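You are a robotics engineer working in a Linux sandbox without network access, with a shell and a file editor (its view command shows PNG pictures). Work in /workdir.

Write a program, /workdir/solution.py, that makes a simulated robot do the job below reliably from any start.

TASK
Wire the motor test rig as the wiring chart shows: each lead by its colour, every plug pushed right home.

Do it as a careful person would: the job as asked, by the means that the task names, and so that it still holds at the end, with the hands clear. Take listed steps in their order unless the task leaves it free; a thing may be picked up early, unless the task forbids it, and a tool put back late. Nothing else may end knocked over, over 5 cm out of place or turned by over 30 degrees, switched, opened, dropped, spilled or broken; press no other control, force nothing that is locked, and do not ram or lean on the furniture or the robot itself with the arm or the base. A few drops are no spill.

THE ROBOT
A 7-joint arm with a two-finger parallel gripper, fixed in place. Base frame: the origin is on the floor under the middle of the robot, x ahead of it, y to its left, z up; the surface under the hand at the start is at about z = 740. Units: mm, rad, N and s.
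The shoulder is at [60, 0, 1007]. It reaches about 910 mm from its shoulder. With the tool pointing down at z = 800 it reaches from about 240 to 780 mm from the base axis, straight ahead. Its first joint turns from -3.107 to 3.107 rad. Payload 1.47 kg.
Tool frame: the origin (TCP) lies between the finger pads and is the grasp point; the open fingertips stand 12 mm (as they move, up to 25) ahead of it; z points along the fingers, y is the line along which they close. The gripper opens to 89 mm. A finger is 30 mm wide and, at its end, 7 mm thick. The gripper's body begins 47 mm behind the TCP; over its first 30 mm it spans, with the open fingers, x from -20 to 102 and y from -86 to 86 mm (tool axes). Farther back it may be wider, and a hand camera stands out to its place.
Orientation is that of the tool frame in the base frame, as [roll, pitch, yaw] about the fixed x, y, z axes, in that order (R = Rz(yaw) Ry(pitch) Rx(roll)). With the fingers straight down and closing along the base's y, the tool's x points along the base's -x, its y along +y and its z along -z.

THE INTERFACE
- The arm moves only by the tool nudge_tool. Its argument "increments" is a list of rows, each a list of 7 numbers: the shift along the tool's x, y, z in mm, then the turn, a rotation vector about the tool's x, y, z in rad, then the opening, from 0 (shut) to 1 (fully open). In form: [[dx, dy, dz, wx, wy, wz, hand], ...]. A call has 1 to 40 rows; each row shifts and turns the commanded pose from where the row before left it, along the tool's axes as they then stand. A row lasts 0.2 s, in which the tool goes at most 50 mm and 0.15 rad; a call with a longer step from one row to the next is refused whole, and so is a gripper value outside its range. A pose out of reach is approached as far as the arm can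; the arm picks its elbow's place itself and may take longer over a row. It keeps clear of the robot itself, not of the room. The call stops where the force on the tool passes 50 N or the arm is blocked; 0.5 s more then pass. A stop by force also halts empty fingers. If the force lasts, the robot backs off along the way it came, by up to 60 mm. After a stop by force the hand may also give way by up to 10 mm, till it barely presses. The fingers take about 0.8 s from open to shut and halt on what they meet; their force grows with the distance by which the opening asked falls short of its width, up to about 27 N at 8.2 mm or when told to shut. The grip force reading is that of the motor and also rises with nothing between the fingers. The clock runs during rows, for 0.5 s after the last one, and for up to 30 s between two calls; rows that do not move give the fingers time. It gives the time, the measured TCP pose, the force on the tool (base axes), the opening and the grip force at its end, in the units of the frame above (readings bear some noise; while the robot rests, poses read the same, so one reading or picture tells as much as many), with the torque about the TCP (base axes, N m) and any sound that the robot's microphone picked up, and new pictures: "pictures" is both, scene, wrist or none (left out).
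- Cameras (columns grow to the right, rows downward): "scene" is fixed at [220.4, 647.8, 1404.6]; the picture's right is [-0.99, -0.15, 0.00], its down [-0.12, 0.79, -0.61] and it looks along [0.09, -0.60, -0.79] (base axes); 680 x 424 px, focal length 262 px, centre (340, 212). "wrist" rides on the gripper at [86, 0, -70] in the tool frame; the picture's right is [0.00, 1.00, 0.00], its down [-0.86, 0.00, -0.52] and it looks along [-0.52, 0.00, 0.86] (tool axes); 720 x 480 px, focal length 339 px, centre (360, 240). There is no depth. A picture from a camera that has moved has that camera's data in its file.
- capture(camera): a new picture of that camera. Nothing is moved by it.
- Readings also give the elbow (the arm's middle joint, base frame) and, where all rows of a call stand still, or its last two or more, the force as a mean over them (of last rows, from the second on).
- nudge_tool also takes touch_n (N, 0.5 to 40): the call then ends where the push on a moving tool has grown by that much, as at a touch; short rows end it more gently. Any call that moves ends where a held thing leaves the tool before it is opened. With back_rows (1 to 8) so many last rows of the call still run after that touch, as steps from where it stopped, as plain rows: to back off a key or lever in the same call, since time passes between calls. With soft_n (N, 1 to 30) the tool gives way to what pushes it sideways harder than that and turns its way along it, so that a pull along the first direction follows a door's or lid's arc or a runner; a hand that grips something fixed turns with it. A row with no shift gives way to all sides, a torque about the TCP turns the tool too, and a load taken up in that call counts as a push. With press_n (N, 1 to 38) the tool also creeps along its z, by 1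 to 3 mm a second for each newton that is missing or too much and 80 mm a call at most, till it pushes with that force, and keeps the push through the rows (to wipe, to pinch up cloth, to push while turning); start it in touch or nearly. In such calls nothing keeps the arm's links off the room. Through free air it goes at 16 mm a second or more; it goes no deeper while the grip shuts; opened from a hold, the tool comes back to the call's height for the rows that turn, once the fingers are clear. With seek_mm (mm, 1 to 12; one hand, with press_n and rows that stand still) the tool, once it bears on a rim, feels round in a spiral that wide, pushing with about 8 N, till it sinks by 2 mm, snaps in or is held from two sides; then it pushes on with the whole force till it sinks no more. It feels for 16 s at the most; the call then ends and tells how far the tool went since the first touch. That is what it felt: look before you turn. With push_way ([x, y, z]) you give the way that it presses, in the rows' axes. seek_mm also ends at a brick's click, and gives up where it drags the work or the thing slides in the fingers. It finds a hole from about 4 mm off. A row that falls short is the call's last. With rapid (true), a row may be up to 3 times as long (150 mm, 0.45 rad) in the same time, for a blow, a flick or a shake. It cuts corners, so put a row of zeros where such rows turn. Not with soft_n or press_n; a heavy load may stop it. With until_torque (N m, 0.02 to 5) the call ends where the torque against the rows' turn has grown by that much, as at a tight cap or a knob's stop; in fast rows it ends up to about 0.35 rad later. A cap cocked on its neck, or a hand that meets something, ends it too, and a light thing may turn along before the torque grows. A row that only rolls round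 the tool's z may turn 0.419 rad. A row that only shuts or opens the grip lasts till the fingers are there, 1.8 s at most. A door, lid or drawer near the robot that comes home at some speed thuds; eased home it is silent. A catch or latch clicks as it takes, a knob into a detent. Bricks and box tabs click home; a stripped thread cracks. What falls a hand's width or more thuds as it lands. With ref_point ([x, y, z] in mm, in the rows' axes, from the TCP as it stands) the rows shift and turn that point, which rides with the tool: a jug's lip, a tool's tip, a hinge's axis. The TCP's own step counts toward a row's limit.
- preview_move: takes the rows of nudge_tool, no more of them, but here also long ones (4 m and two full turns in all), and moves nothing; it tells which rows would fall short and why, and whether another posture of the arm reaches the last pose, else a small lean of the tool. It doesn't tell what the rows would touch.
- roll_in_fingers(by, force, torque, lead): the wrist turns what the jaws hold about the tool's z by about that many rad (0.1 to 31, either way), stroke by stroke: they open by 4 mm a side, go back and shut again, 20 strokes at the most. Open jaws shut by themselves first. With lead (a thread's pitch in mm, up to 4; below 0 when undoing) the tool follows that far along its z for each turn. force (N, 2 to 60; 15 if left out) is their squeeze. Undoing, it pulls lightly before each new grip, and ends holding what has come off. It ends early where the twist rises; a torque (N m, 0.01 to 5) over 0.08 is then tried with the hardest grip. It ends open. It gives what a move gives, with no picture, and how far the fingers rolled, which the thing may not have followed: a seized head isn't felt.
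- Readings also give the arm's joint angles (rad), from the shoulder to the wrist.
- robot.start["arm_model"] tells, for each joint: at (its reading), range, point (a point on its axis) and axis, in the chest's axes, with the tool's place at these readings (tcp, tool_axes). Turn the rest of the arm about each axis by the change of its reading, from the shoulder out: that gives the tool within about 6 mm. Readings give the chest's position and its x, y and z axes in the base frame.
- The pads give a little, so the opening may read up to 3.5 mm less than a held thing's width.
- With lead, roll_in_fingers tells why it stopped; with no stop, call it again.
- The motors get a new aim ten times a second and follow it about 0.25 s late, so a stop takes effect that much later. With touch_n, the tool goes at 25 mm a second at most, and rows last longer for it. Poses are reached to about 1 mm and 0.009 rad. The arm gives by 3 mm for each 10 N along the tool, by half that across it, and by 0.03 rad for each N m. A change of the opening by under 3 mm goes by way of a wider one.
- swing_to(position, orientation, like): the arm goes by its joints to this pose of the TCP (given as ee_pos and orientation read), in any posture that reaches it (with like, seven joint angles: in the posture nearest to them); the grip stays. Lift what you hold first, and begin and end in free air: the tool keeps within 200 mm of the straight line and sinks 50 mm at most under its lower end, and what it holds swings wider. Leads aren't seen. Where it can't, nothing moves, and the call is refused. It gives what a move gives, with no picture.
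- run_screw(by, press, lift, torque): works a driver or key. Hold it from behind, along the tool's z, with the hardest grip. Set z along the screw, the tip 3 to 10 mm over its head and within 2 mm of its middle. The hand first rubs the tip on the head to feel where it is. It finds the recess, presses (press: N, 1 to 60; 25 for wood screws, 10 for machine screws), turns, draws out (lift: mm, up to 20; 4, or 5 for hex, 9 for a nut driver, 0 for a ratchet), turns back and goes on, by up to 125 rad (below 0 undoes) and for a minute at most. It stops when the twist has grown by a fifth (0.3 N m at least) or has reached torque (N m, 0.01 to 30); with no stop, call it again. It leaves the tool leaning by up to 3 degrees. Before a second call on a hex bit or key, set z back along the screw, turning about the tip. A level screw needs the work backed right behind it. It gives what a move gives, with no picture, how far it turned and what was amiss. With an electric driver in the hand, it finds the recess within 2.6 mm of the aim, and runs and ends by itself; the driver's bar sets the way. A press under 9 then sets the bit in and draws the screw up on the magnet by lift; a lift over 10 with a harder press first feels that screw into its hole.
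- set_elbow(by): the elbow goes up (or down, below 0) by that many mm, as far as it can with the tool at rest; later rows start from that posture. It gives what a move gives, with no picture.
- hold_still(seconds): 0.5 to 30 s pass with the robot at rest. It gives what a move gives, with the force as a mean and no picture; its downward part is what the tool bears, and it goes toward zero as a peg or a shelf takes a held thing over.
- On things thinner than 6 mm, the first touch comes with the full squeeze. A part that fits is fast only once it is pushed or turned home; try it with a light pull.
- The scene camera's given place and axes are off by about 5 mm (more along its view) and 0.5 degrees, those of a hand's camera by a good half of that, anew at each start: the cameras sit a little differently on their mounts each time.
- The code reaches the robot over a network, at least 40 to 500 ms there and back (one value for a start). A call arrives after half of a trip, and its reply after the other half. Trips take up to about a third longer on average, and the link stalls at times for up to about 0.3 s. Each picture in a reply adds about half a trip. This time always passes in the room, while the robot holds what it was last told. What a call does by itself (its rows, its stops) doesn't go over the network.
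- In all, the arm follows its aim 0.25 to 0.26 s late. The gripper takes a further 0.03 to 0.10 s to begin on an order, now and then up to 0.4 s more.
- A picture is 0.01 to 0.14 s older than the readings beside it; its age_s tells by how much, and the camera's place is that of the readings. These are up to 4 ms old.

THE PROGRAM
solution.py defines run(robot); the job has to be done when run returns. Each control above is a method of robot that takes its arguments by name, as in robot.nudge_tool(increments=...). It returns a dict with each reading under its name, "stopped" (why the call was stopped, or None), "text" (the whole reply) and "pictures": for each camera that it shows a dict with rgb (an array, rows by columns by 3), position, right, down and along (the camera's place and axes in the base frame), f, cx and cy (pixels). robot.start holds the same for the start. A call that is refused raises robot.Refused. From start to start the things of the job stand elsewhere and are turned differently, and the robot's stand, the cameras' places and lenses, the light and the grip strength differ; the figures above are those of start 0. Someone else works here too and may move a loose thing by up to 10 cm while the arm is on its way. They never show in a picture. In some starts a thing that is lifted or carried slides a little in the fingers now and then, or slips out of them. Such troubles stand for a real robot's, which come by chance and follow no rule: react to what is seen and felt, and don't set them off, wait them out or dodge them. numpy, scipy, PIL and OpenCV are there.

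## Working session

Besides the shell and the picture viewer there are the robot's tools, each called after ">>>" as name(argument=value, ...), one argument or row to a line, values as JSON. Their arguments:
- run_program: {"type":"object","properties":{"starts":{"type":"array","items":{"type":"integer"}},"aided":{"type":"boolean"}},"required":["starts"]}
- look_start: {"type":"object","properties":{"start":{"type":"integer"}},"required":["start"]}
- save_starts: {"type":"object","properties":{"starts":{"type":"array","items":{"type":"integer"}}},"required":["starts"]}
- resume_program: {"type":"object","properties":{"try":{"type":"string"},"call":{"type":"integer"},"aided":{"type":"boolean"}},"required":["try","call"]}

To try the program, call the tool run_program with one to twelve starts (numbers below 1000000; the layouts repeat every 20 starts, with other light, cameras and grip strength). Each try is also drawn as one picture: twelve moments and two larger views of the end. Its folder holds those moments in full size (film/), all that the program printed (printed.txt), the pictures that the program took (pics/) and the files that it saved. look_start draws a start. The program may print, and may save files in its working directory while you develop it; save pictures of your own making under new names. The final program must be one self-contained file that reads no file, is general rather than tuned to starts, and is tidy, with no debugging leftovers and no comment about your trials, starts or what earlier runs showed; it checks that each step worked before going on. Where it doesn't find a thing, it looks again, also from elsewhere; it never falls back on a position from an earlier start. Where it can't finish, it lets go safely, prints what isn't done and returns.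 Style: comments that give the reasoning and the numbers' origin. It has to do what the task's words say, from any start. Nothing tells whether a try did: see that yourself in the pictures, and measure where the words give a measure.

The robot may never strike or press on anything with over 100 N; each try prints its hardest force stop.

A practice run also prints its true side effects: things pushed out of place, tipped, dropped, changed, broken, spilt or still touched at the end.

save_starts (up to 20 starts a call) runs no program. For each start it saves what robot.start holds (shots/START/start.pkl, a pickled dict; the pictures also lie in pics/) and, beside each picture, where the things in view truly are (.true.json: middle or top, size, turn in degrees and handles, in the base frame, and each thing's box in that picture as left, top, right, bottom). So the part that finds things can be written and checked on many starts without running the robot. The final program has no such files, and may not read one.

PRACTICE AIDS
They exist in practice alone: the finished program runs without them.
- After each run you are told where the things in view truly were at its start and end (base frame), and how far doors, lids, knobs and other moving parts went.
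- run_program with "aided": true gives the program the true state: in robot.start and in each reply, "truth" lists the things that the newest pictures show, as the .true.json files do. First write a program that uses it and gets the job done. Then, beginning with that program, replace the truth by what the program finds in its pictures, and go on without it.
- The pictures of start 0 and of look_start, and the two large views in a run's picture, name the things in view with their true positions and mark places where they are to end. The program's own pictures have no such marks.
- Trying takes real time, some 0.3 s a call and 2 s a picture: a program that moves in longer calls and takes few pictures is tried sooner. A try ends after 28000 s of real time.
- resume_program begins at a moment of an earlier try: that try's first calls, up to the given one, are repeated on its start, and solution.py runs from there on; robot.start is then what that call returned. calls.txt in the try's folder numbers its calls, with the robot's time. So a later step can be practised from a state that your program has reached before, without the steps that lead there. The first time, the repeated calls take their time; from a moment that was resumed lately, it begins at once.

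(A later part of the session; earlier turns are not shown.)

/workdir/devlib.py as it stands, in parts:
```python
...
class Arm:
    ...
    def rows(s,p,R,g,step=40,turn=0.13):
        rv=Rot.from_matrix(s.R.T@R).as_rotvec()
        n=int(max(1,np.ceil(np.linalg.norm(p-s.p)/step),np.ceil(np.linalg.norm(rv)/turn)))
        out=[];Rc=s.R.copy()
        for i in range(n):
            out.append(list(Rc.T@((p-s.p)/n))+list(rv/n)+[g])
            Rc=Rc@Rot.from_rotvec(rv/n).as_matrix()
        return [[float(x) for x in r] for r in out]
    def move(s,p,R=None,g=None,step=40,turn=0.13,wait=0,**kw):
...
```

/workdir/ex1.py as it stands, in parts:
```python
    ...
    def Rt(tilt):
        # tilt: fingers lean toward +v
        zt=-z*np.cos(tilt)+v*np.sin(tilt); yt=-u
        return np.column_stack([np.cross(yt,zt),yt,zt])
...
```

>>> run_program(
  starts=[0],
  aided=true,
)

```text
start 0: the program ran to its end; ended at 23 s after 12 calls; force stops 0; side effects: none; picture: runs/003_start0/film.png
truly, at the start (base frame, mm): red test lead middle [150.0, 425.0, 755.0]; red test plug middle [195.0, 516.0, 758.0], turned -45.0 degrees; red test plug middle [240.0, 471.0, 758.0], turned -45.0 degrees; yellow test lead middle [54.0, 521.0, 755.0]; yellow test plug middle [100.0, 612.0, 758.0], turned -45.0 degrees; yellow test plug middle [145.0, 566.0, 758.0], turned -45.0 degrees; green test lead middle [340.0, 234.0, 755.0]; green test plug middle [386.0, 325.0, 758.0], turned -45.0 degrees; green test plug middle [431.0, 280.0, 758.0], turned -45.0 degrees; blue test lead middle [436.0, 139.0, 755.0]; blue test plug middle [482.0, 230.0, 758.0], turned -45.0 degrees; blue test plug middle [527.0, 185.0, 758.0], turned -45.0 degrees; black test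 lead middle [245.0, 330.0, 755.0]; black test plug middle [291.0, 421.0, 758.0], turned -45.0 degrees; black test plug middle [336.0, 375.0, 758.0], turned -45.0 degrees; motor test rig middle [311.0, 396.0, 801.0], turned -45.0 degrees
truly, at the end (base frame, mm): red test lead middle [150.0, 425.0, 755.0]; red test plug middle [195.0, 516.0, 758.0], turned -45.0 degrees; red test plug middle [240.0, 471.0, 758.0], turned -45.0 degrees; yellow test lead middle [54.0, 521.0, 755.0]; yellow test plug middle [100.0, 612.0, 758.0], turned -45.0 degrees; yellow test plug middle [145.0, 566.0, 758.0], turned -45.0 degrees; green test lead middle [340.0, 234.0, 755.0]; green test plug middle [386.0, 325.0, 758.0], turned -45.0 degrees; green test plug middle [431.0, 280.0, 758.0], turned -45.0 degrees; blue test lead middle [436.0, 139.0, 755.0]; blue test plug middle [482.0, 230.0, 758.0], turned -45.0 degrees; blue test plug middle [527.0, 185.0, 758.0], turned -45.0 degrees; black test lead middle [245.0, 330.0, 755.0]; black test plug middle [291.0, 421.0, 758.0], turned -45.0 degrees; black test plug middle [336.0, 375.0, 758.0], turned -45.0 degrees; motor test rig middle [311.0, 396.0, 801.0], turned -45.0 degrees
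'red test lead', 'centre': [150.0, 425.0, 755.0], 'corners': [[99.0, 413.0, 754.0], [146.0, 369.0, 754.0], [223.0, 454.0, 758.0], [178.0, 499.0, 758.0]], 'top_z': 758.0}, {'name': 'red test plug', 'centre': [195.0, 516.0, 758.0], 'size': [12.0, 12.0, 52.0], 'yaw': -45.0, 'tilt': 90, 'foot_top_z': [752.0, 764.0]}, {'name': 'red test plug', 'centre': [240.0, 471.0, 758.0], 'size': [12.0, 12.0, 52.0], 'yaw': -45.0, 'tilt': 90, 'foot_top_z': [752.0, 764.0]}, {'name': 'yellow test lead', 'centre': [54.0, 521.0, 755.0], 'corners': [[0.0, 513.0, 754.0], [42.0, 469.0, 754.0], [128.0, 549.0, 758.0], [83.0, 595.0, 758.0]], 'top_z': 758.0}, {'name': 'yellow test plug', 'centre': [100.0, 612.0, 758.0], 'size': [12.0, 12.0, 52.0], 'yaw': -45.0, 'tilt': 90, 'foot_top_z': [752.0, 764.0]}, {'name': 'yellow test plug', 'centre': [145.0, 566.0, 758.0], 'size': [12.0, 12.0, 52.0], 'yaw': -45.0, 'tilt': 90, 'foot_top_z': [752.0, 764.0]}, {'name': 'green test lead', 'centre': [340.0, 234.0, 755.0], 'corners': [[286.0, 235.0, 754.0], [337.0, 180.0, 754.0], [414.0, 263.0, 758.0], [369.0, 308.0, 758.0]], 'top_z': 758.0}, {'name': 'green test plug', 'centre': [386.0, 325.0, 758.0], 'size': [12.0, 12.0, 52.0], 'yaw': -45.0, 'tilt': 90, 'foot_top_z': [752.0, 764.0]}, {'name': 'green test plug', 'centre': [431.0, 280.0, 758.0], 'size': [12.0, 12.0, 52.0], 'yaw': -45.0, 'tilt': 90, 'foot_top_z': [752.0, 764.0]}, {'name': 'blue test lead', 'centre': [436.0, 139.0, 755.0], 'corners': [[384.0, 131.0, 754.0], [437.0, 84.0, 754.0], [510.0, 168.0, 758.0], [465.0, 213.0, 758.0]], 'top_z': 758.0}, {'name': 'blue test plug', 'centre': [482.0, 230.0, 758.0], 'size': [12.0, 12.0, 52.0], 'yaw': -45.0, 'tilt': 90, 'foot_top_z': [752.0, 764.0]}, {'name': 'blue test plug', 'centre': [527.0, 185.0, 758.0], 'size':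 [12.0, 12.0, 52.0], 'yaw': -45.0, 'tilt': 90, 'foot_top_z': [752.0, 764.0]}, {'name': 'black test lead', 'centre': [245.0, 330.0, 755.0], 'corners': [[191.0, 330.0, 754.0], [241.0, 275.0, 754.0], [319.0, 358.0, 758.0], [274.0, 404.0, 758.0]], 'top_z': 758.0}, {'name': 'black test plug', 'centre': [291.0, 421.0, 758.0], 'size': [12.0, 12.0, 52.0], 'yaw': -45.0, 'tilt': 90, 'foot_top_z': [752.0, 764.0]}, {'name': 'black test plug', 'centre': [336.0, 375.0, 758.0], 'size': [12.0, 12.0, 52.0], 'yaw': -45.0, 'tilt': 90, 'foot_top_z': [752.0, 764.0]}, {'name': 'motor test rig', 'centre': [311.0, 396.0, 801.0], 'size': [720.0, 320.0, 122.0], 'yaw': -45.0, 'tilt': 0, 'foot_top_z': [740.0, 862.0]}]
```

```bash
cd /workdir; ls runs/003_start0 runs/003_start0/pics; cut -c1-250 runs/003_start0/printed.txt; cat > mont.py <<'E'
import sys
from PIL import Image
out=sys.argv[1]; cols=int(sys.argv[2]); ims=[Image.open(f) for f in sys.argv[3:]]
w=max(i.width for i in ims);h=max(i.height for i in ims)
M=Image.new('RGB',(w*cols,h*((len(ims)+cols-1)//cols)))
for k,i in enumerate(ims): M.paste(i,((k%cols)*w,(k//cols)*h))
M.save(out)
E
python3 mont.py /tmp/a.png 2 $(ls runs/003_start0/pics/*wrist.png | head -7 | tail -6);  python3 mont.py /tmp/b.png 2 $(ls runs/003_start0/pics/*wrist.png | tail -6)
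```

```text
runs/003_start0:
calls.txt
film
film.png
pics
pics.pkl
printed.txt
solution.py

runs/003_start0/pics:
000_scene.json
000_scene.png
000_wrist.json
000_wrist.png
001_scene.json
001_scene.png
001_wrist.json
001_wrist.png
002_wrist.json
002_wrist.png
003_wrist.json
003_wrist.png
004_wrist.json
004_wrist.png
006_wrist.json
006_wrist.png
007_wrist.json
007_wrist.png
008_wrist.json
008_wrist.png
010_wrist.json
010_wrist.png
011_wrist.json
011_wrist.png
012_wrist.json
012_wrist.png
013_wrist.json
013_wrist.png
015_wrist.json
015_wrist.png
move [ 277.9  362.7 1050. ] err [ 0.5  3.3 -1. ] [ 0.001 -0.    -0.002] F [0.4, -0.2, 0.1] w 88.9 None [1.377, -0.19, -0.314, 1.998, -0.059, 1.325, -2.845]
move [292.1 376.9 950. ] err [1.3 0.9 0.2] [-0.004  0.    -0.   ] F [-0.4, 1.0, 0.3] w 88.9 None [1.321, -0.26, -0.274, 2.449, -0.232, 0.665, -2.717]
move [292.1 376.9 900. ] err [ 1.1 -0.2 -0.6] [-0.004  0.002 -0.   ] F [0.1, 0.4, 0.2] w 88.9 None [0.66, -0.187, 0.209, 2.627, -1.555, 0.019, -1.501]
move [242.6 468.8 850. ] err [0.2 0.9 0.5] [ 0.001 -0.    -0.   ] F [0.2, -1.3, 0.1] w 88.9 None [0.956, 0.148, 0.26, 2.325, -0.393, 0.428, -2.381]
move [313.3 398.1 850. ] err [-1.6 -1.3  1.7] [ 0.001 -0.    -0.   ] F [-0.1, -0.5, 0.1] w 88.9 None [0.792, 0.035, 0.216, 2.477, -0.218, 0.344, -2.724]
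move [384.  327.4 850. ] err [ 0.8 -0.1 -0.1] [ 0.001 -0.    -0.   ] F [-0.1, -0.4, -0.2] w 88.9 None [-0.757, 0.438, 1.501, 2.45, -0.918, 0.515, -2.477]
move [405.2 348.6 800. ] err [ 0.8 -0.6  0.7] [ 0.001 -0.    -0.   ] F [0.8, -0.3, 0.5] w 88.9 None [-0.358, 0.525, 1.082, 2.334, -1.101, 0.454, -2.346]
move [334.5 419.3 800. ] err [-1.2 -0.2 -0.6] [ 0.001 -0.    -0.   ] F [-0.6, 1.1, 0.5] w 88.9 None [-0.077, 0.531, 1.047, 2.288, -1.141, 0.518, -2.086]
move [334.5 419.3 800. ] err [-0.7  0.6  0.1] [-0.004 -0.002 -0.001] F [0.1, 0.2, -0.7] w 88.9 None [-0.026, 0.705, 1.108, 2.059, -0.822, 0.908, -2.382]
move [335.9 375.5 790. ] err [-0.3  0.4  0.7] [-0.002  0.    -0.001] F [0.4, -0.6, 0.0] w 88.9 None [-0.173, 0.644, 1.145, 2.199, -0.829, 0.834, -2.412]
move [335.9 375.5 790. ] err [-0.7  0.8  0.9] [ 0.001  0.003 -0.   ] F [-0.3, -0.1, -0.5] w 88.9 None [0.079, 0.864, 1.035, 1.782, -0.618, 1.36, -2.566]
move [313.3 398.1 950. ] err [0.1 1.7 0.5] [0.002 0.005 0.002] F [0.4, -0.6, -0.5] w 88.9 None [-0.403, 0.456, 1.574, 2.026, -0.499, 1.171, -2.545]
time: 22.8
ee_pos: [313.4, 399.8, 950.5]
orientation: [-3.14, -0.005, -2.358]
contact_force: [0.4, -0.6, -0.5]
mean force: [-0.06, -0.32, 0.21]
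torque: [-0.04, -0.02, 0.0]
gripper_width: 88.9
grip_force: 0.1
joint angles: [-0.403, 0.456, 1.574, 2.026, -0.499, 1.171, -2.545]
elbow: [200.2, -1.4, 1268.3]
joints allow a turn about the tool's z of: [5.934, -0.873]
chest position: [-0.1, -0.0, 1007.0]
chest axes: [[1.0, 0.0, 0.0], [0.0, 1.0, 0.0], [0.0, 0.0, 1.0]]
[{'name': 'red test lead', 'centre': [150.0, 425.0, 755.0], 'corners': [[99.0, 413.0, 754.0], [146.0, 369.0, 754.0], [223.0, 454.0, 758.0], [178.0, 499.0, 758.0]], 'top_z': 758.0}, {'name': 'red test plug', 'centre': [195.0, 516.0, 758.0], 'size': [1
```

View /tmp/a.png

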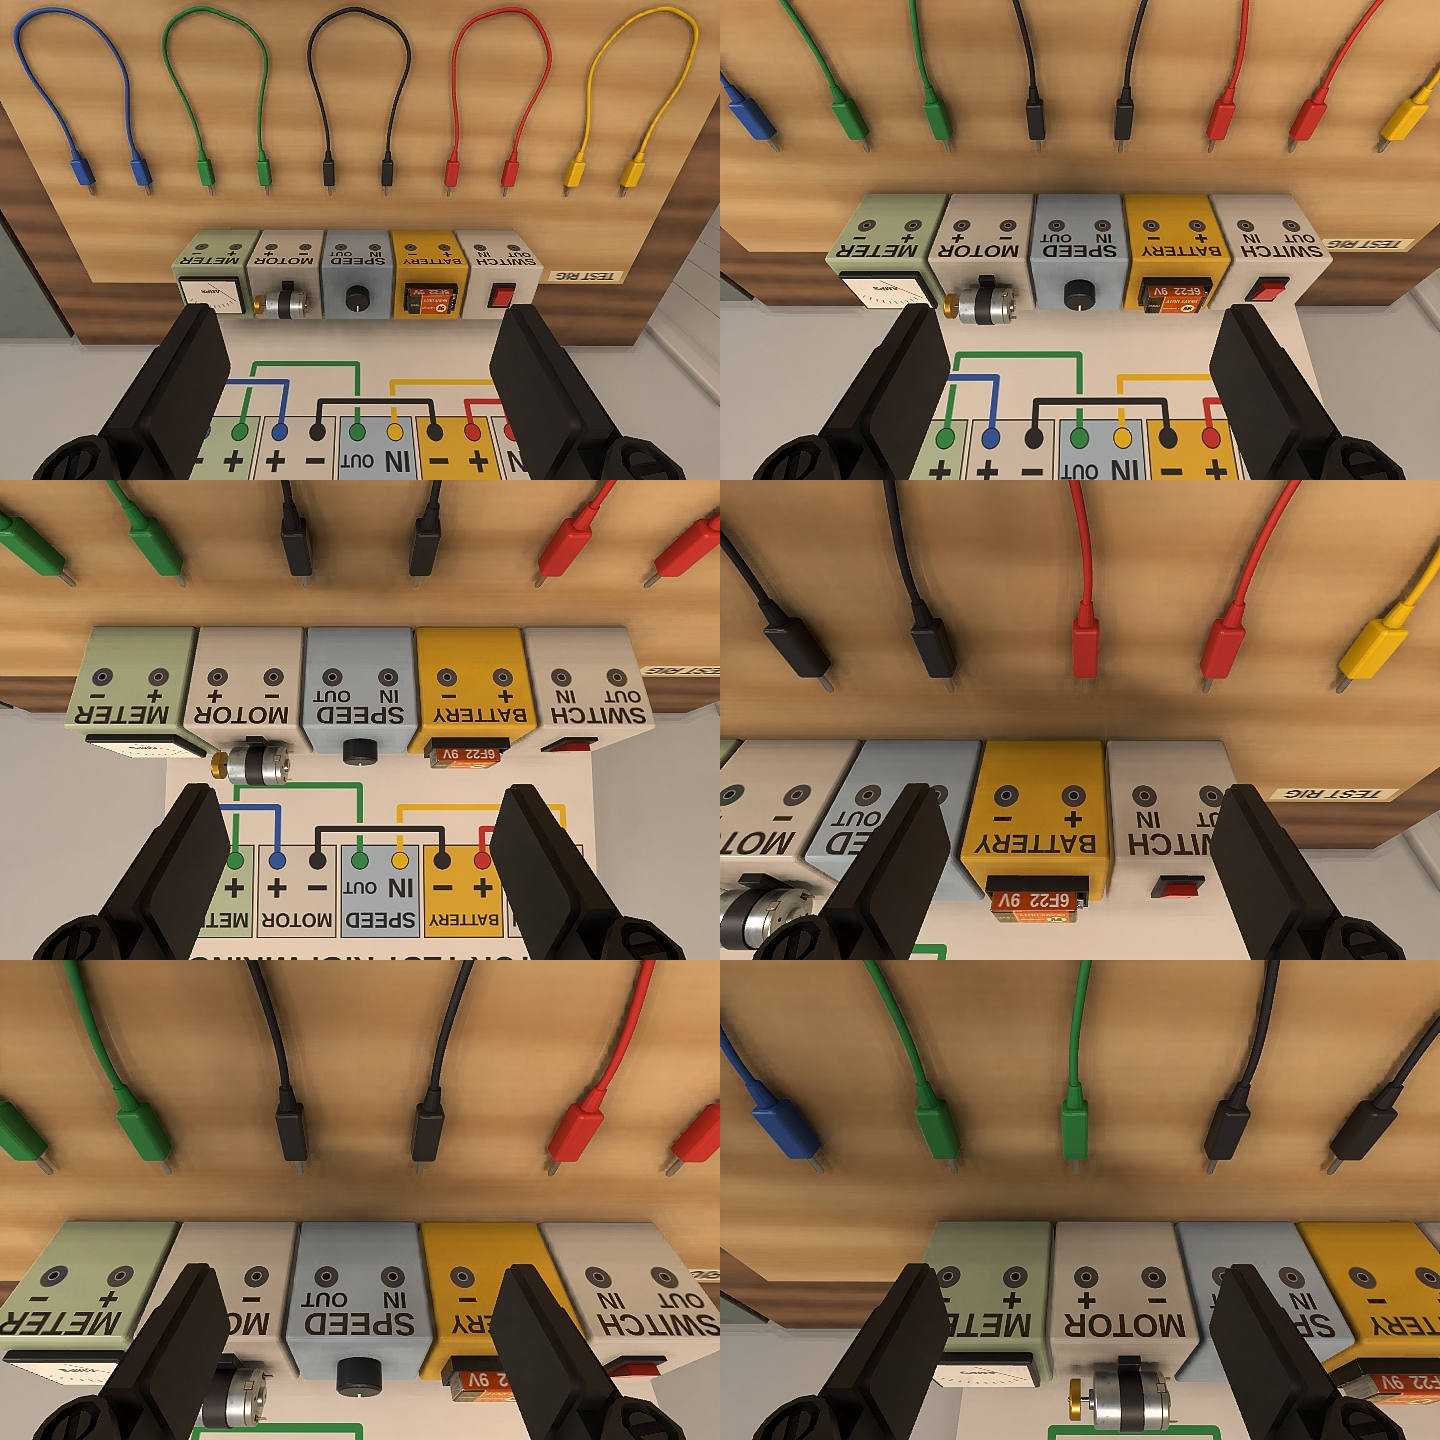

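View /tmp/b.png

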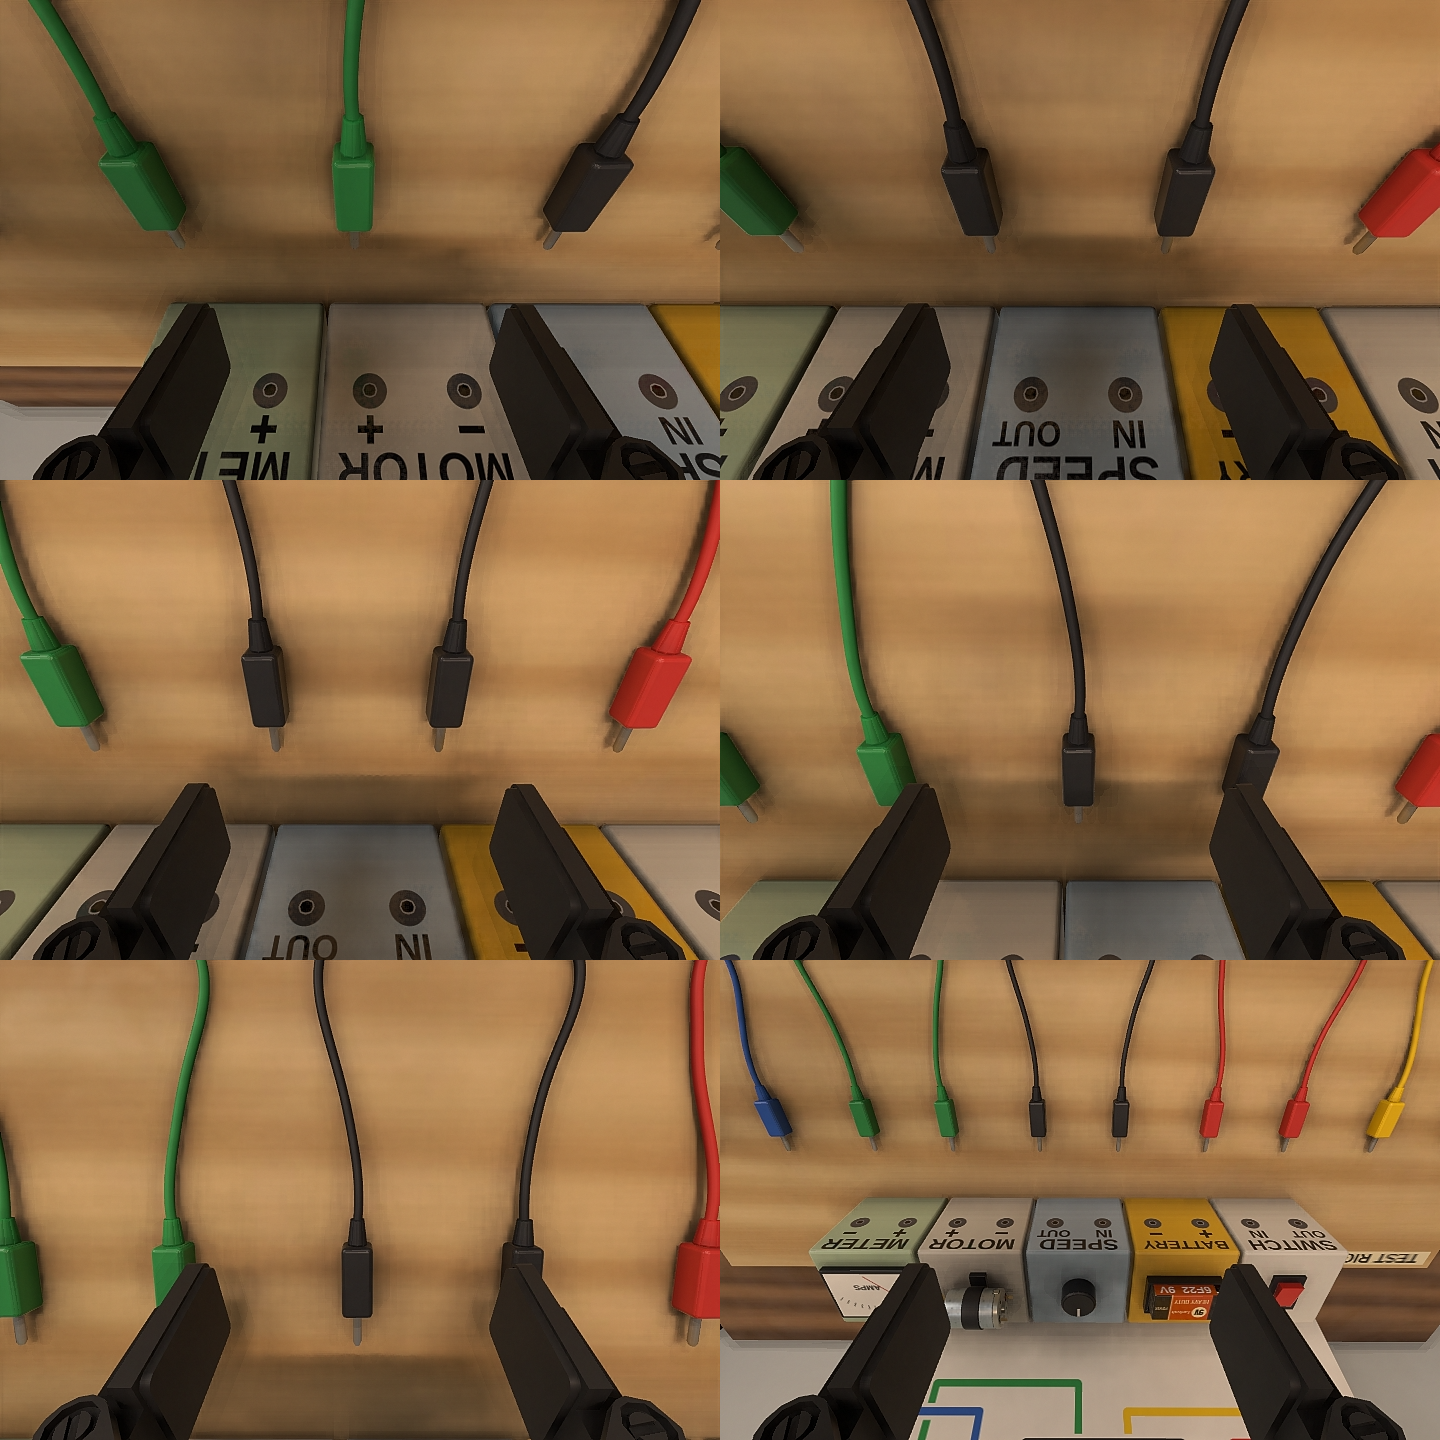

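```bash
cd /workdir; cat > an1.py <<'E'
import pickle,numpy as np,cv2
from scipy.optimize import least_squares
from scipy.spatial.transform import Rotation as Rot
P=pickle.load(open('runs/003_start0/pics.pkl','rb'))
c=np.array([313.3,398.1,0]);u=np.array([1,-1,0])/2**.5;v=np.array([1,1,0])/2**.5;z=np.array([0,0,1.])
def cam(r):
    q=r['pictures']['wrist'];return q['position'],np.column_stack([q['right'],q['down'],q['along']]),q['f']
def proj(r,X):
    p,R,f=cam(r);Y=(X-p)@R;return Y[...,:2]/Y[...,2:]*f+[360,240]
def ray(r,px):
    p,R,f=cam(r);return p,R@np.array([(px[0]-360)/f,(px[1]-240)/f,1])
def tri(obs):
    A=np.zeros((3,3));b=np.zeros(3)
    for i,px in obs:
        p,d=ray(P[i],px);d/=np.linalg.norm(d);M=np.eye(3)-np.outer(d,d);A+=M;b+=M@p
    X=np.linalg.solve(A,b);return np.array([(X-c)@u,(X-c)@v,X[2]]).round(1)
print(tri([(2,(388,197)),(4,(393,316)),(7,(403,393)),(8,(407,427)),(11,(382,263))]))
print(tri([(2,(332,197)),(4,(326,316)),(7,(310,393)),(8,(306,427)),(11,(337,263))]))
print(tri([(2,(617,197)),(4,(665,316)),(11,(578,263))]))
print(tri([(2,(102,197)),(4,(53,316)),(11,(141,263))]))
print('chart',tri([(0,(358,432)),(1,(359,438)),(2,(360,380))]),tri([(0,(473,432)),(1,(491,438)),(2,(483,380))]),tri([(0,(358,364)),(1,(359,354)),(2,(360,305)),(11,(358,423))]))
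print('modtop',tri([(2,(359,247)),(4,(359,379)),(11,(358,290))]))
im=P[10]['pictures']['wrist']['rgb'];cv2.imwrite('/tmp/a.png',cv2.resize(im[230:410,280:440,::-1],None,fx=6,fy=6,interpolation=cv2.INTER_CUBIC))
im=P[7]['pictures']['wrist']['rgb'];cv2.imwrite('/tmp/b.png',cv2.resize(im[340:480,260:450,::-1],None,fx=6,fy=6,interpolation=cv2.INTER_CUBIC))
for y in (257,283,357,384):
    p,d=ray(P[10],(358,y))
    for Z in (758,764):
        X=p+d*(Z-p[2])/d[2];print(y,Z,((X-c)@u).round(1),((X-c)@v).round(1))
for r in P:
    p,R,f=cam(r);Rt=Rot.from_euler('xyz',r['orientation']).as_matrix()
    print((Rt.T@(p-r['ee_pos'])).round(2),Rot.from_matrix(Rt.T@R).as_rotvec().round(4),r['orientation'],r['pictures']['wrist']['age_s'])
print(P[0]['pictures']['wrist']['position'],P[0]['pictures']['wrist']['right'])
E
python3 an1.py; python3 mont.py /tmp/c.png 2 /tmp/a.png /tmp/b.png
```

```text
[-18.8  72.  795.7]
[ 19.4  71.8 795.8]
[-177.2   72.1  795.1]
[178.1  72.1 794.8]
chart [7.000e-01 2.205e+02 9.210e+02] [-119.7  220.   921.4] [8.000e-01 2.025e+02 8.501e+02]
modtop [8.000e-01 7.060e+01 8.315e+02]
257 758 31.8 -26.3
257 764 31.8 -27.4
283 758 31.8 -15.7
283 764 31.8 -17.4
357 758 31.9 15.6
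357 764 31.8 12.5
384 758 31.9 27.5
384 764 31.9 23.9
[ 86.27  -0.42 -70.7 ] [-0.4276 -0.4263  1.5301] [-3.141, 0.0, -2.354] 0.055
[ 8.637e+01 -8.000e-02 -7.037e+01] [-0.4262 -0.4271  1.5292] [3.138, 0.3, -2.356] 0.05
[ 85.88   0.35 -70.47] [-0.4256 -0.4279  1.5291] [3.138, 0.698, -2.356] 0.034
[ 8.594e+01 -2.000e-02 -7.055e+01] [-0.4262 -0.4259  1.5286] [-3.141, 0.3, -2.356] 0.052
[ 8.624e+01 -2.000e-02 -7.054e+01] [-0.4268 -0.4269  1.5292] [-3.141, 0.3, -2.356] 0.05
[ 85.95  -0.09 -70.76] [-0.4269 -0.4263  1.5289] [-3.141, 0.3, -2.356] 0.048
[ 8.608e+01 -2.000e-02 -7.059e+01] [-0.4262 -0.4268  1.5287] [-3.141, 0.3, -2.356] 0.027
[ 8.613e+01 -2.000e-02 -7.092e+01] [-0.4267 -0.4269  1.5284] [-3.141, 0.3, -2.356] 0.053
[ 8.613e+01 -7.000e-02 -7.047e+01] [-0.4265 -0.4254  1.5277] [3.138, 0.002, -2.355] 0.054
[ 86.2   -0.28 -70.4 ] [-0.427  -0.4271  1.5289] [3.14, 0.0, -2.355] 0.047
[ 8.632e+01 -3.000e-02 -7.049e+01] [-0.4261 -0.4261  1.5299] [-3.141, -0.403, -2.356] 0.048
[ 86.27  -0.2  -70.27] [-0.4265 -0.4267  1.5279] [-3.14, -0.005, -2.358] 0.039
[ 217.8  304.6 1119.7] [-7.076e-01  7.066e-01  7.000e-04]
```

View /tmp/c.png

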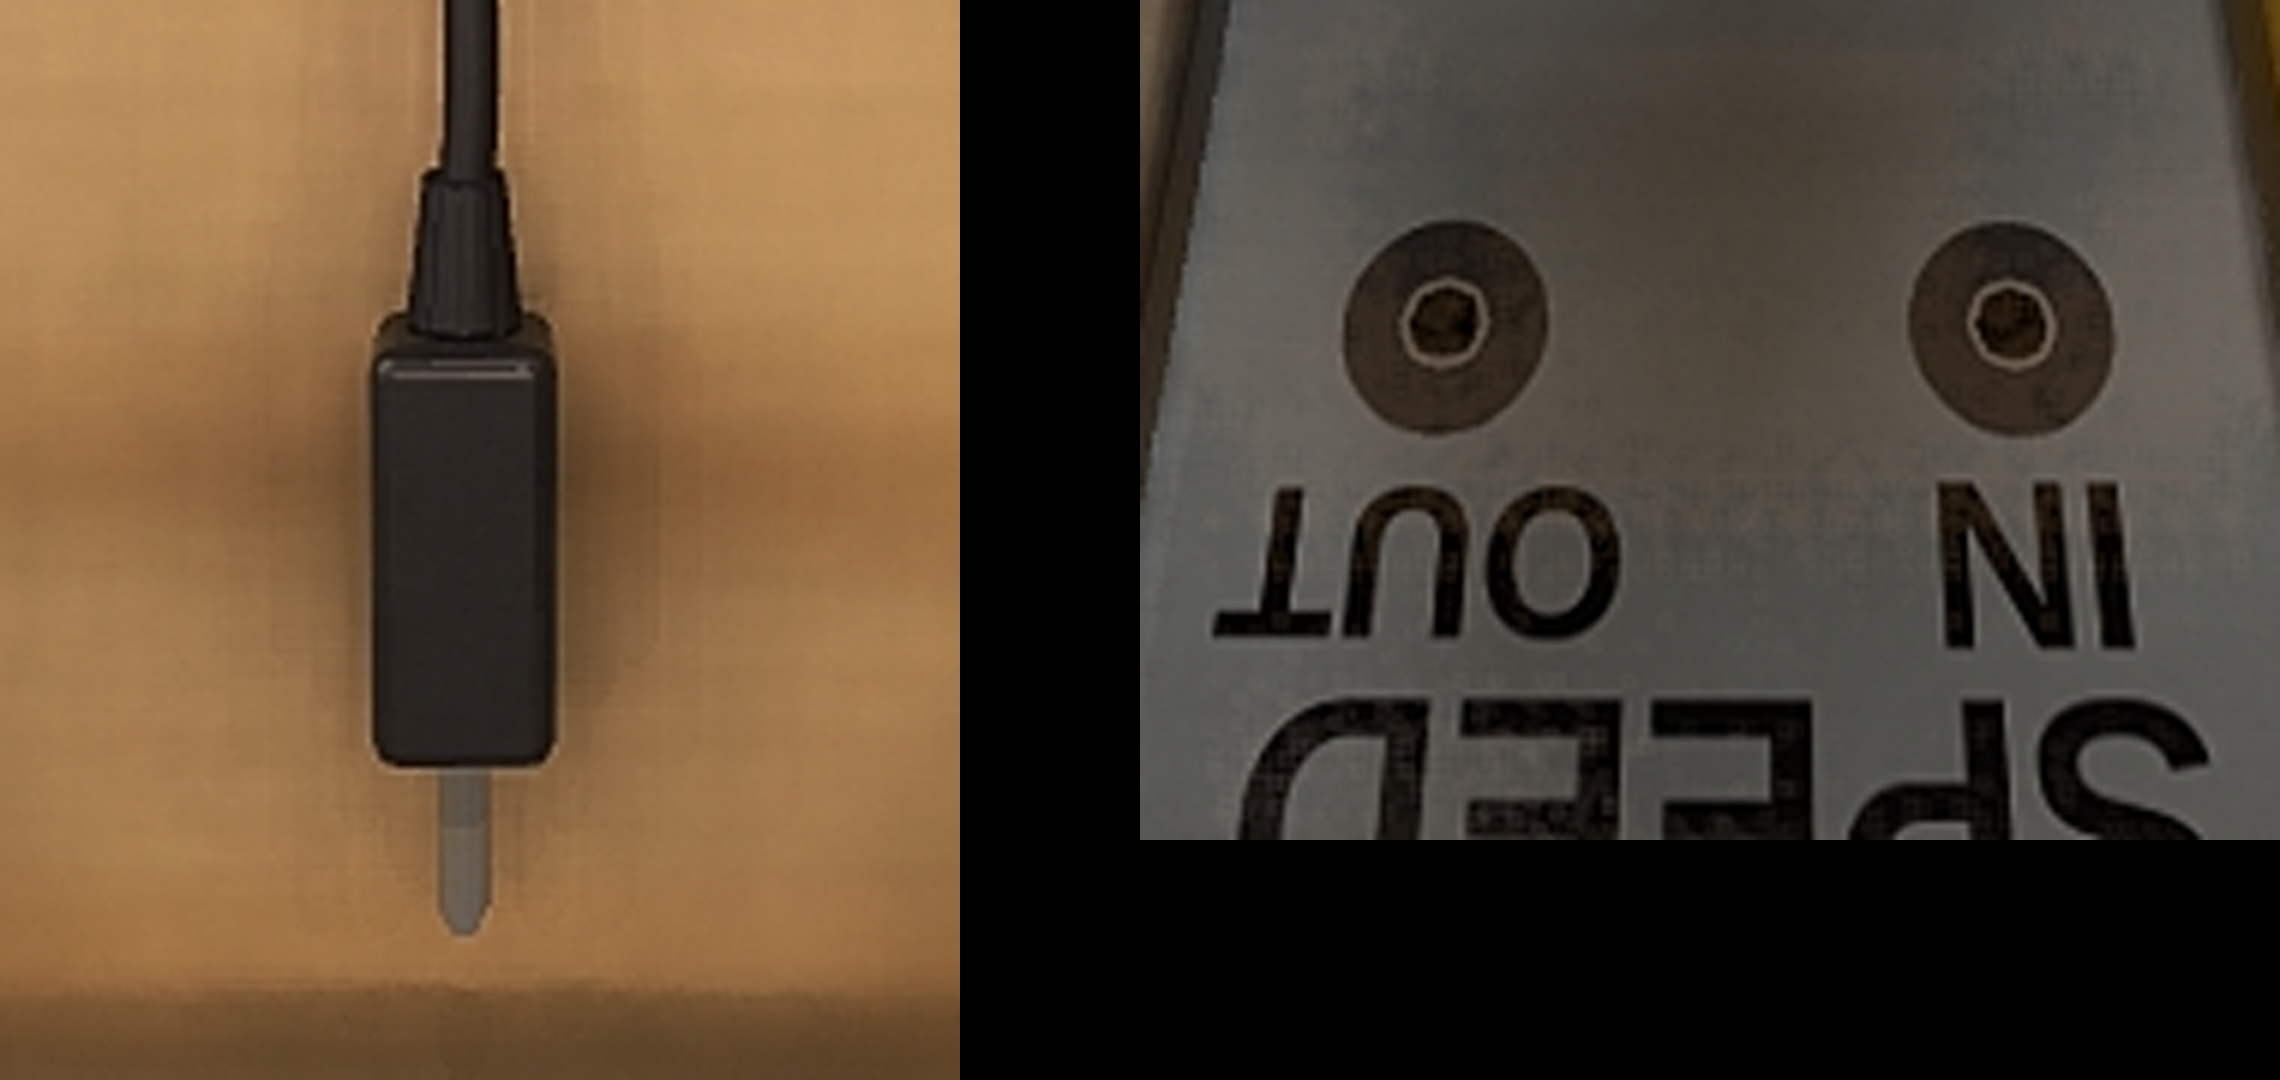

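```bash
cd /workdir; cat > an2.py <<'E'
import pickle,numpy as np,cv2
from scipy.optimize import least_squares
from scipy.spatial.transform import Rotation as Rot
from scipy.ndimage import map_coordinates
P=pickle.load(open('runs/003_start0/pics.pkl','rb'))
c=np.array([313.3,398.1,0]);u=np.array([1,-1,0])/2**.5;v=np.array([1,1,0])/2**.5;z=np.array([0,0,1.])
def cam(r,cal=np.zeros(6)):
    q=r['pictures']['wrist'];R=np.column_stack([q['right'],q['down'],q['along']])
    return q['position']+R@cal[:3],R@Rot.from_rotvec(cal[3:]).as_matrix(),q['f']
def proj(r,X,cal=np.zeros(6)):
    p,R,f=cam(r,cal);Y=(X-p)@R;return Y[...,:2]/Y[...,2:]*f+[359.5,239.5]
SU=np.array([m*79+s*19 for m in range(-2,3) for s in (-1,1)],float)
S=c+SU[:,None]*u+72*v+795.5*z
def patch(r,X,half=12,res=.25):
    a=np.arange(-half,half+res/2,res);G=X+a[None,:,None]*u+a[:,None,None]*z
    px=proj(r,G).astype(np.float32)
    return cv2.remap(r['pictures']['wrist']['rgb'].astype(np.float32).mean(2),px[...,0],px[...,1],cv2.INTER_CUBIC)
obs=[];rows=[]
for i,r in enumerate(P):
    row=[]
    for k in range(10):
        im=patch(r,S[k]);row.append(im)
        a=np.arange(-36,37)*.25;rr=np.hypot(*np.meshgrid(a,a))
        T=np.where(rr<6.5,0.,1.);T[rr<2.2]=-.4;T[(rr>2.2)&(rr<3)]=.6
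        m=cv2.matchTemplate(im,T.astype(np.float32),cv2.TM_CCOEFF_NORMED)
        j=np.unravel_index(m.argmax(),m.shape)
        if m.max()<.8: continue
        cen=np.array([j[1]+36,j[0]+36.])
        for it in range(2):
            th=np.arange(32)*np.pi/16;rad=np.arange(18,35,.5)
            pr=map_coordinates(im,[cen[1]+np.outer(np.sin(th),rad),cen[0]+np.outer(np.cos(th),rad)],order=1,mode='nearest')
            g=np.maximum(np.diff(pr,axis=1),0)**2;e=(g*(rad[1:]-.25)).sum(1)/g.sum(1)
            s=np.linalg.lstsq(np.c_[np.cos(th),np.sin(th),np.ones(32)],e,rcond=None)[0];cen+=s[:2]
        X=S[k]+(cen[0]*.25-12)*u+(cen[1]*.25-12)*z
        obs.append((i,k,proj(r,X),s[2]*.25))
    rows.append(np.hstack(row))
cv2.imwrite('/tmp/a.png',np.vstack(rows))
print(len(obs),np.median([o[3] for o in obs]))
def res(x):
    cal=x[:6];X=x[6:].reshape(10,3)
    return np.r_[np.concatenate([proj(P[i],X[k],cal)-px for i,k,px,_ in obs]),cal[:3]/3*.2,cal[3:]/.005*.2]
s=least_squares(res,np.r_[np.zeros(6),S.ravel()],loss='soft_l1',f_scale=.3)
print(s.x[:6].round(4),np.std(s.fun));X=s.x[6:].reshape(10,3)
print(np.c_[(X-c)@u,(X-c)@v,X[:,2]].round(2))
print(np.sqrt(np.diag(np.linalg.inv(s.jac.T@s.jac)))[:9]*np.std(s.fun))
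E
python3 an2.py
```

```text
66 6.948917721039553
[ 5.446e-01 -1.585e-01  3.258e+00  2.200e-03  2.200e-03 -3.200e-03] 0.11299525045844362
[[-176.07   71.68  794.48]
 [-138.     71.65  794.48]
 [ -98.01   71.78  794.36]
 [ -59.96   71.57  794.6 ]
 [ -19.95   71.56  794.65]
 [  18.05   71.72  794.53]
 [  58.04   71.76  794.49]
 [  96.09   71.71  794.56]
 [ 136.14   71.77  794.53]
 [ 174.07   71.7   794.58]]
[1.67714525e+00 1.29444475e-01 5.11222709e-02 2.11507919e-04
 1.71854440e-04 1.93214136e-04 1.19129424e+00 1.19888069e+00
 1.36847293e-01][ WARN:0@3.122] global loadsave.cpp:1063 imwrite_ Unsupported depth image for selected encoder is fallbacked to CV_8U.
```

View /tmp/a.png

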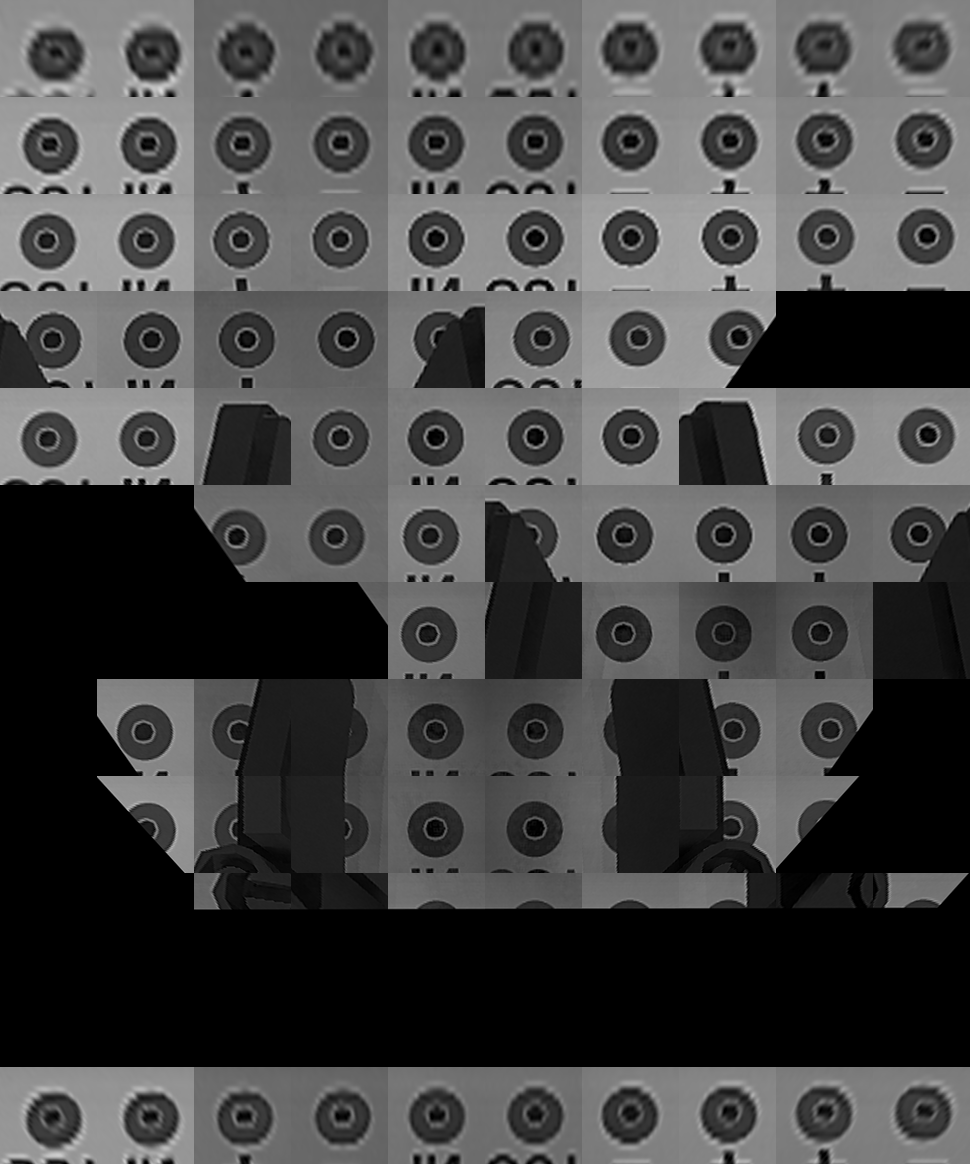

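```bash
cd /workdir; cat > ex2.py <<'E'
def run(robot):
    a=Arm(robot)
    c=np.array([313.3,398.1,0]);u=np.array([1,-1,0])/2**.5;v=np.array([1,1,0])/2**.5;z=np.array([0,0,1.])
    def W(U,V,Z): return np.array([c[0],c[1],0])+U*u+V*v+Z*z
    def L(p): p=np.array(p);return np.array([(p-c)@u,(p-c)@v,p[2]]).round(1)
    def Rt(tilt):
        zt=-z*np.cos(tilt)+v*np.sin(tilt); yt=-u
        return np.column_stack([np.cross(yt,zt),yt,zt])
    pics=[]
    def plugs(r):
        for x in r['truth']:
            if 'plug' in x['name'] and 'black' in x['name']: print('   ',x['name'],L(x['centre']),x['yaw'],x['tilt'],x['foot_top_z'])
    a.move(W(0,35,900),Rt(0),g=12/89)
    for g in (12,30):
        a.move(W(0,35,790),Rt(0),g=g/89,wait=3)
        r=a.move(W(0,35,760),step=1,touch_n=3);print('touch',g,L(r['ee_pos']),r['contact_force'],r['gripper_width'])
        r=robot.hold_still(seconds=1);print(r['text'])
    a.move(W(0,35,800),g=28/89)
    zg=float(r['ee_pos'][2])+3
    r=a.move(W(32,-6,800),wait=2,pictures='wrist');pics.append(r)
    r=a.move(W(32,-6,zg),step=10,wait=2,pictures='wrist');pics.append(r)
    r=a.move(a.p,g=0,wait=2,pictures='wrist');pics.append(r);print(r['text']);plugs(r)
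    r=a.move(W(32,-6,zg+36.5),step=10,wait=2,pictures='wrist');pics.append(r);plugs(r)
    r=a.move(W(58,30,zg+36.5),step=10,wait=2,pictures='wrist');pics.append(r);plugs(r)
    for V in range(36,58,2):
        r=a.move(W(58,V,zg+36.5),step=2,wait=2,pictures='wrist');pics.append(r);print(L(r['ee_pos']),r['mean force'],r['torque'],[l for l in r['text'].split('\n') if 'sound' in l]);plugs(r)
        if np.array(r['mean force'])@v<-25:break
    print(r['text'])
    r=a.move(a.p,g=22/89,wait=2,pictures='wrist');pics.append(r);plugs(r)
    r=a.move(a.p+z*40,wait=2,pictures='wrist');pics.append(r);plugs(r)
    r=a.move(W(0,0,900),g=1,wait=2,pictures='wrist');pics.append(r);plugs(r)
    pickle.dump(pics,open('pics.pkl','wb'))
E
cat devlib.py ex2.py > solution.py
```

```text
(no output)
```

>>> run_program(
  starts=[0],
  aided=true,
)

```text
start 0: the program ran to its end; ended at 46 s after 27 calls; force stops 0; side effects: none; picture: runs/004_start0/film.png
truly, at the start (base frame, mm): red test lead middle [150.0, 425.0, 755.0]; red test plug middle [195.0, 516.0, 758.0], turned -45.0 degrees; red test plug middle [240.0, 471.0, 758.0], turned -45.0 degrees; yellow test lead middle [54.0, 521.0, 755.0]; yellow test plug middle [100.0, 612.0, 758.0], turned -45.0 degrees; yellow test plug middle [145.0, 566.0, 758.0], turned -45.0 degrees; green test lead middle [340.0, 234.0, 755.0]; green test plug middle [386.0, 325.0, 758.0], turned -45.0 degrees; green test plug middle [431.0, 280.0, 758.0], turned -45.0 degrees; blue test lead middle [436.0, 139.0, 755.0]; blue test plug middle [482.0, 230.0, 758.0], turned -45.0 degrees; blue test plug middle [527.0, 185.0, 758.0], turned -45.0 degrees; black test lead middle [245.0, 330.0, 755.0]; black test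 plug middle [291.0, 421.0, 758.0], turned -45.0 degrees; black test plug middle [336.0, 375.0, 758.0], turned -45.0 degrees; motor test rig middle [311.0, 396.0, 801.0], turned -45.0 degrees
truly, at the end (base frame, mm): red test lead middle [150.0, 425.0, 755.0]; red test plug middle [195.0, 516.0, 758.0], turned -45.0 degrees; red test plug middle [240.0, 471.0, 758.0], turned -45.0 degrees; yellow test lead middle [54.0, 521.0, 755.0]; yellow test plug middle [100.0, 612.0, 758.0], turned -45.0 degrees; yellow test plug middle [145.0, 566.0, 758.0], turned -45.0 degrees; green test lead middle [340.0, 234.0, 755.0]; green test plug middle [386.0, 325.0, 758.0], turned -45.0 degrees; green test plug middle [431.0, 280.0, 758.0], turned -45.0 degrees; blue test plug middle [482.0, 230.0, 758.0], turned -45.0 degrees; blue test plug middle [527.0, 184.0, 758.0], turned -45.0 degrees; black test lead middle [290.0, 332.0, 766.0]; black test plug middle [292.0, 421.0, 758.0], turned -38.0 degrees; black test plug middle [396.0, 398.0, 794.0], turned -45.0 degrees; motor test rig middle [311.0, 396.0, 801.0], turned -45.0 degrees; wiring chart middle [463.0, 576.0, 887.0], turned -45.0 degrees
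6] []
    black test plug [-3.20e+01  4.00e-01  7.58e+02] -40.0 90 [752.0, 764.0]
    black test plug [ 59.3  53.5 794. ] -45.0 90 [788.0, 800.0]
move [391.1 393.9 816.2] err [-1.4 -2.4 -0.3] [0.004 0.008 0.004] F [-2.9, -5.1, 1.7] w 11.9 None [0.911, 0.349, -0.042, 2.054, 0.014, 0.744, -3.061]
[ 58.7  49.4 815.9] [-2.87, -6.68, 1.79] [-0.12, 0.04, -0.08] []
    black test plug [-3.20e+01  4.00e-01  7.58e+02] -40.0 90 [752.0, 764.0]
    black test plug [ 59.3  54.9 794. ] -45.0 90 [788.0, 800.0]
move [392.5 395.3 816.2] err [-0.9 -1.9 -0.3] [0.002 0.006 0.002] F [-3.5, -6.1, 2.5] w 11.9 None [0.909, 0.356, -0.04, 2.046, 0.016, 0.745, -3.063]
[ 58.7  52.  815.9] [-5.06, -8.05, 3.34] [-0.1, 0.05, -0.04] []
    black test plug [-31.3   1.1 758. ] -39.0 90 [752.0, 764.0]
    black test plug [ 58.5  57.  794. ] -45.0 90 [788.0, 800.0]
move [393.9 396.7 816.2] err [-1.4 -2.8 -0.4] [0.002 0.006 0.002] F [-4.4, -6.7, 3.9] w 11.9 None [0.909, 0.36, -0.04, 2.04, 0.016, 0.747, -3.065]
[ 59.   53.  815.8] [-4.22, -6.64, 3.07] [-0.08, 0.07, -0.06] []
    black test plug [-31.3   1.1 758. ] -39.0 90 [752.0, 764.0]
    black test plug [ 58.5  58.4 794. ] -45.0 90 [788.0, 800.0]
time: 41.2
ee_pos: [392.5, 393.9, 815.8]
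orientation: [-3.138, -0.003, -2.358]
contact_force: [-4.4, -6.7, 3.9]
mean force: [-4.22, -6.64, 3.07]
torque: [-0.08, 0.07, -0.06]
gripper_width: 11.9
grip_force: 27.5
joint angles: [0.909, 0.36, -0.04, 2.04, 0.016, 0.747, -3.065]
elbow: [154.5, 119.4, 1263.3]
joints allow a turn about the tool's z of: [6.283, 0.0]
chest position: [-0.2, -0.2, 1007.0]
chest axes: [[1.0, 0.0, 0.0001], [0.0, 1.0, 0.0002], [-0.0001, -0.0002, 1.0]]
heard: snap
move [393.9 396.7 816.2] err [-1.4 -2.8 -0.3] [0.002 0.006 0.002] F [0.1, -0.2, -0.2] w 22.1 None [0.909, 0.36, -0.038, 2.04, 0.014, 0.747, -3.063]
    black test plug [-31.3   1.1 758. ] -39.0 90 [752.0, 764.0]
    black test plug [ 58.5  58.4 794. ] -45.0 90 [788.0, 800.0]
move [393.9 396.7 856.2] err [-0.4  1.   0.2] [-0.005  0.001  0.002] F [0.2, 0.1, 0.5] w 22.1 None [0.897, 0.293, -0.028, 2.004, 0.014, 0.843, -3.063]
    black test plug [-31.3   1.1 758. ] -38.0 90 [752.0, 764.0]
    black test plug [ 58.5  58.4 794. ] -45.0 90 [788.0, 800.0]
move [313.3 398.1 900. ] err [0.5 0.5 1.7] [-0.001 -0.004  0.002] F [0.1, 0.4, 0.4] w 88.8 None [0.965, 0.082, 0.038, 2.143, -0.005, 0.911, -2.916]
    black test plug [-31.3   1.1 758. ] -38.0 90 [752.0, 764.0]
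    black test plug [ 58.5  58.4 794. ] -45.0 90 [788.0, 800.0]
```

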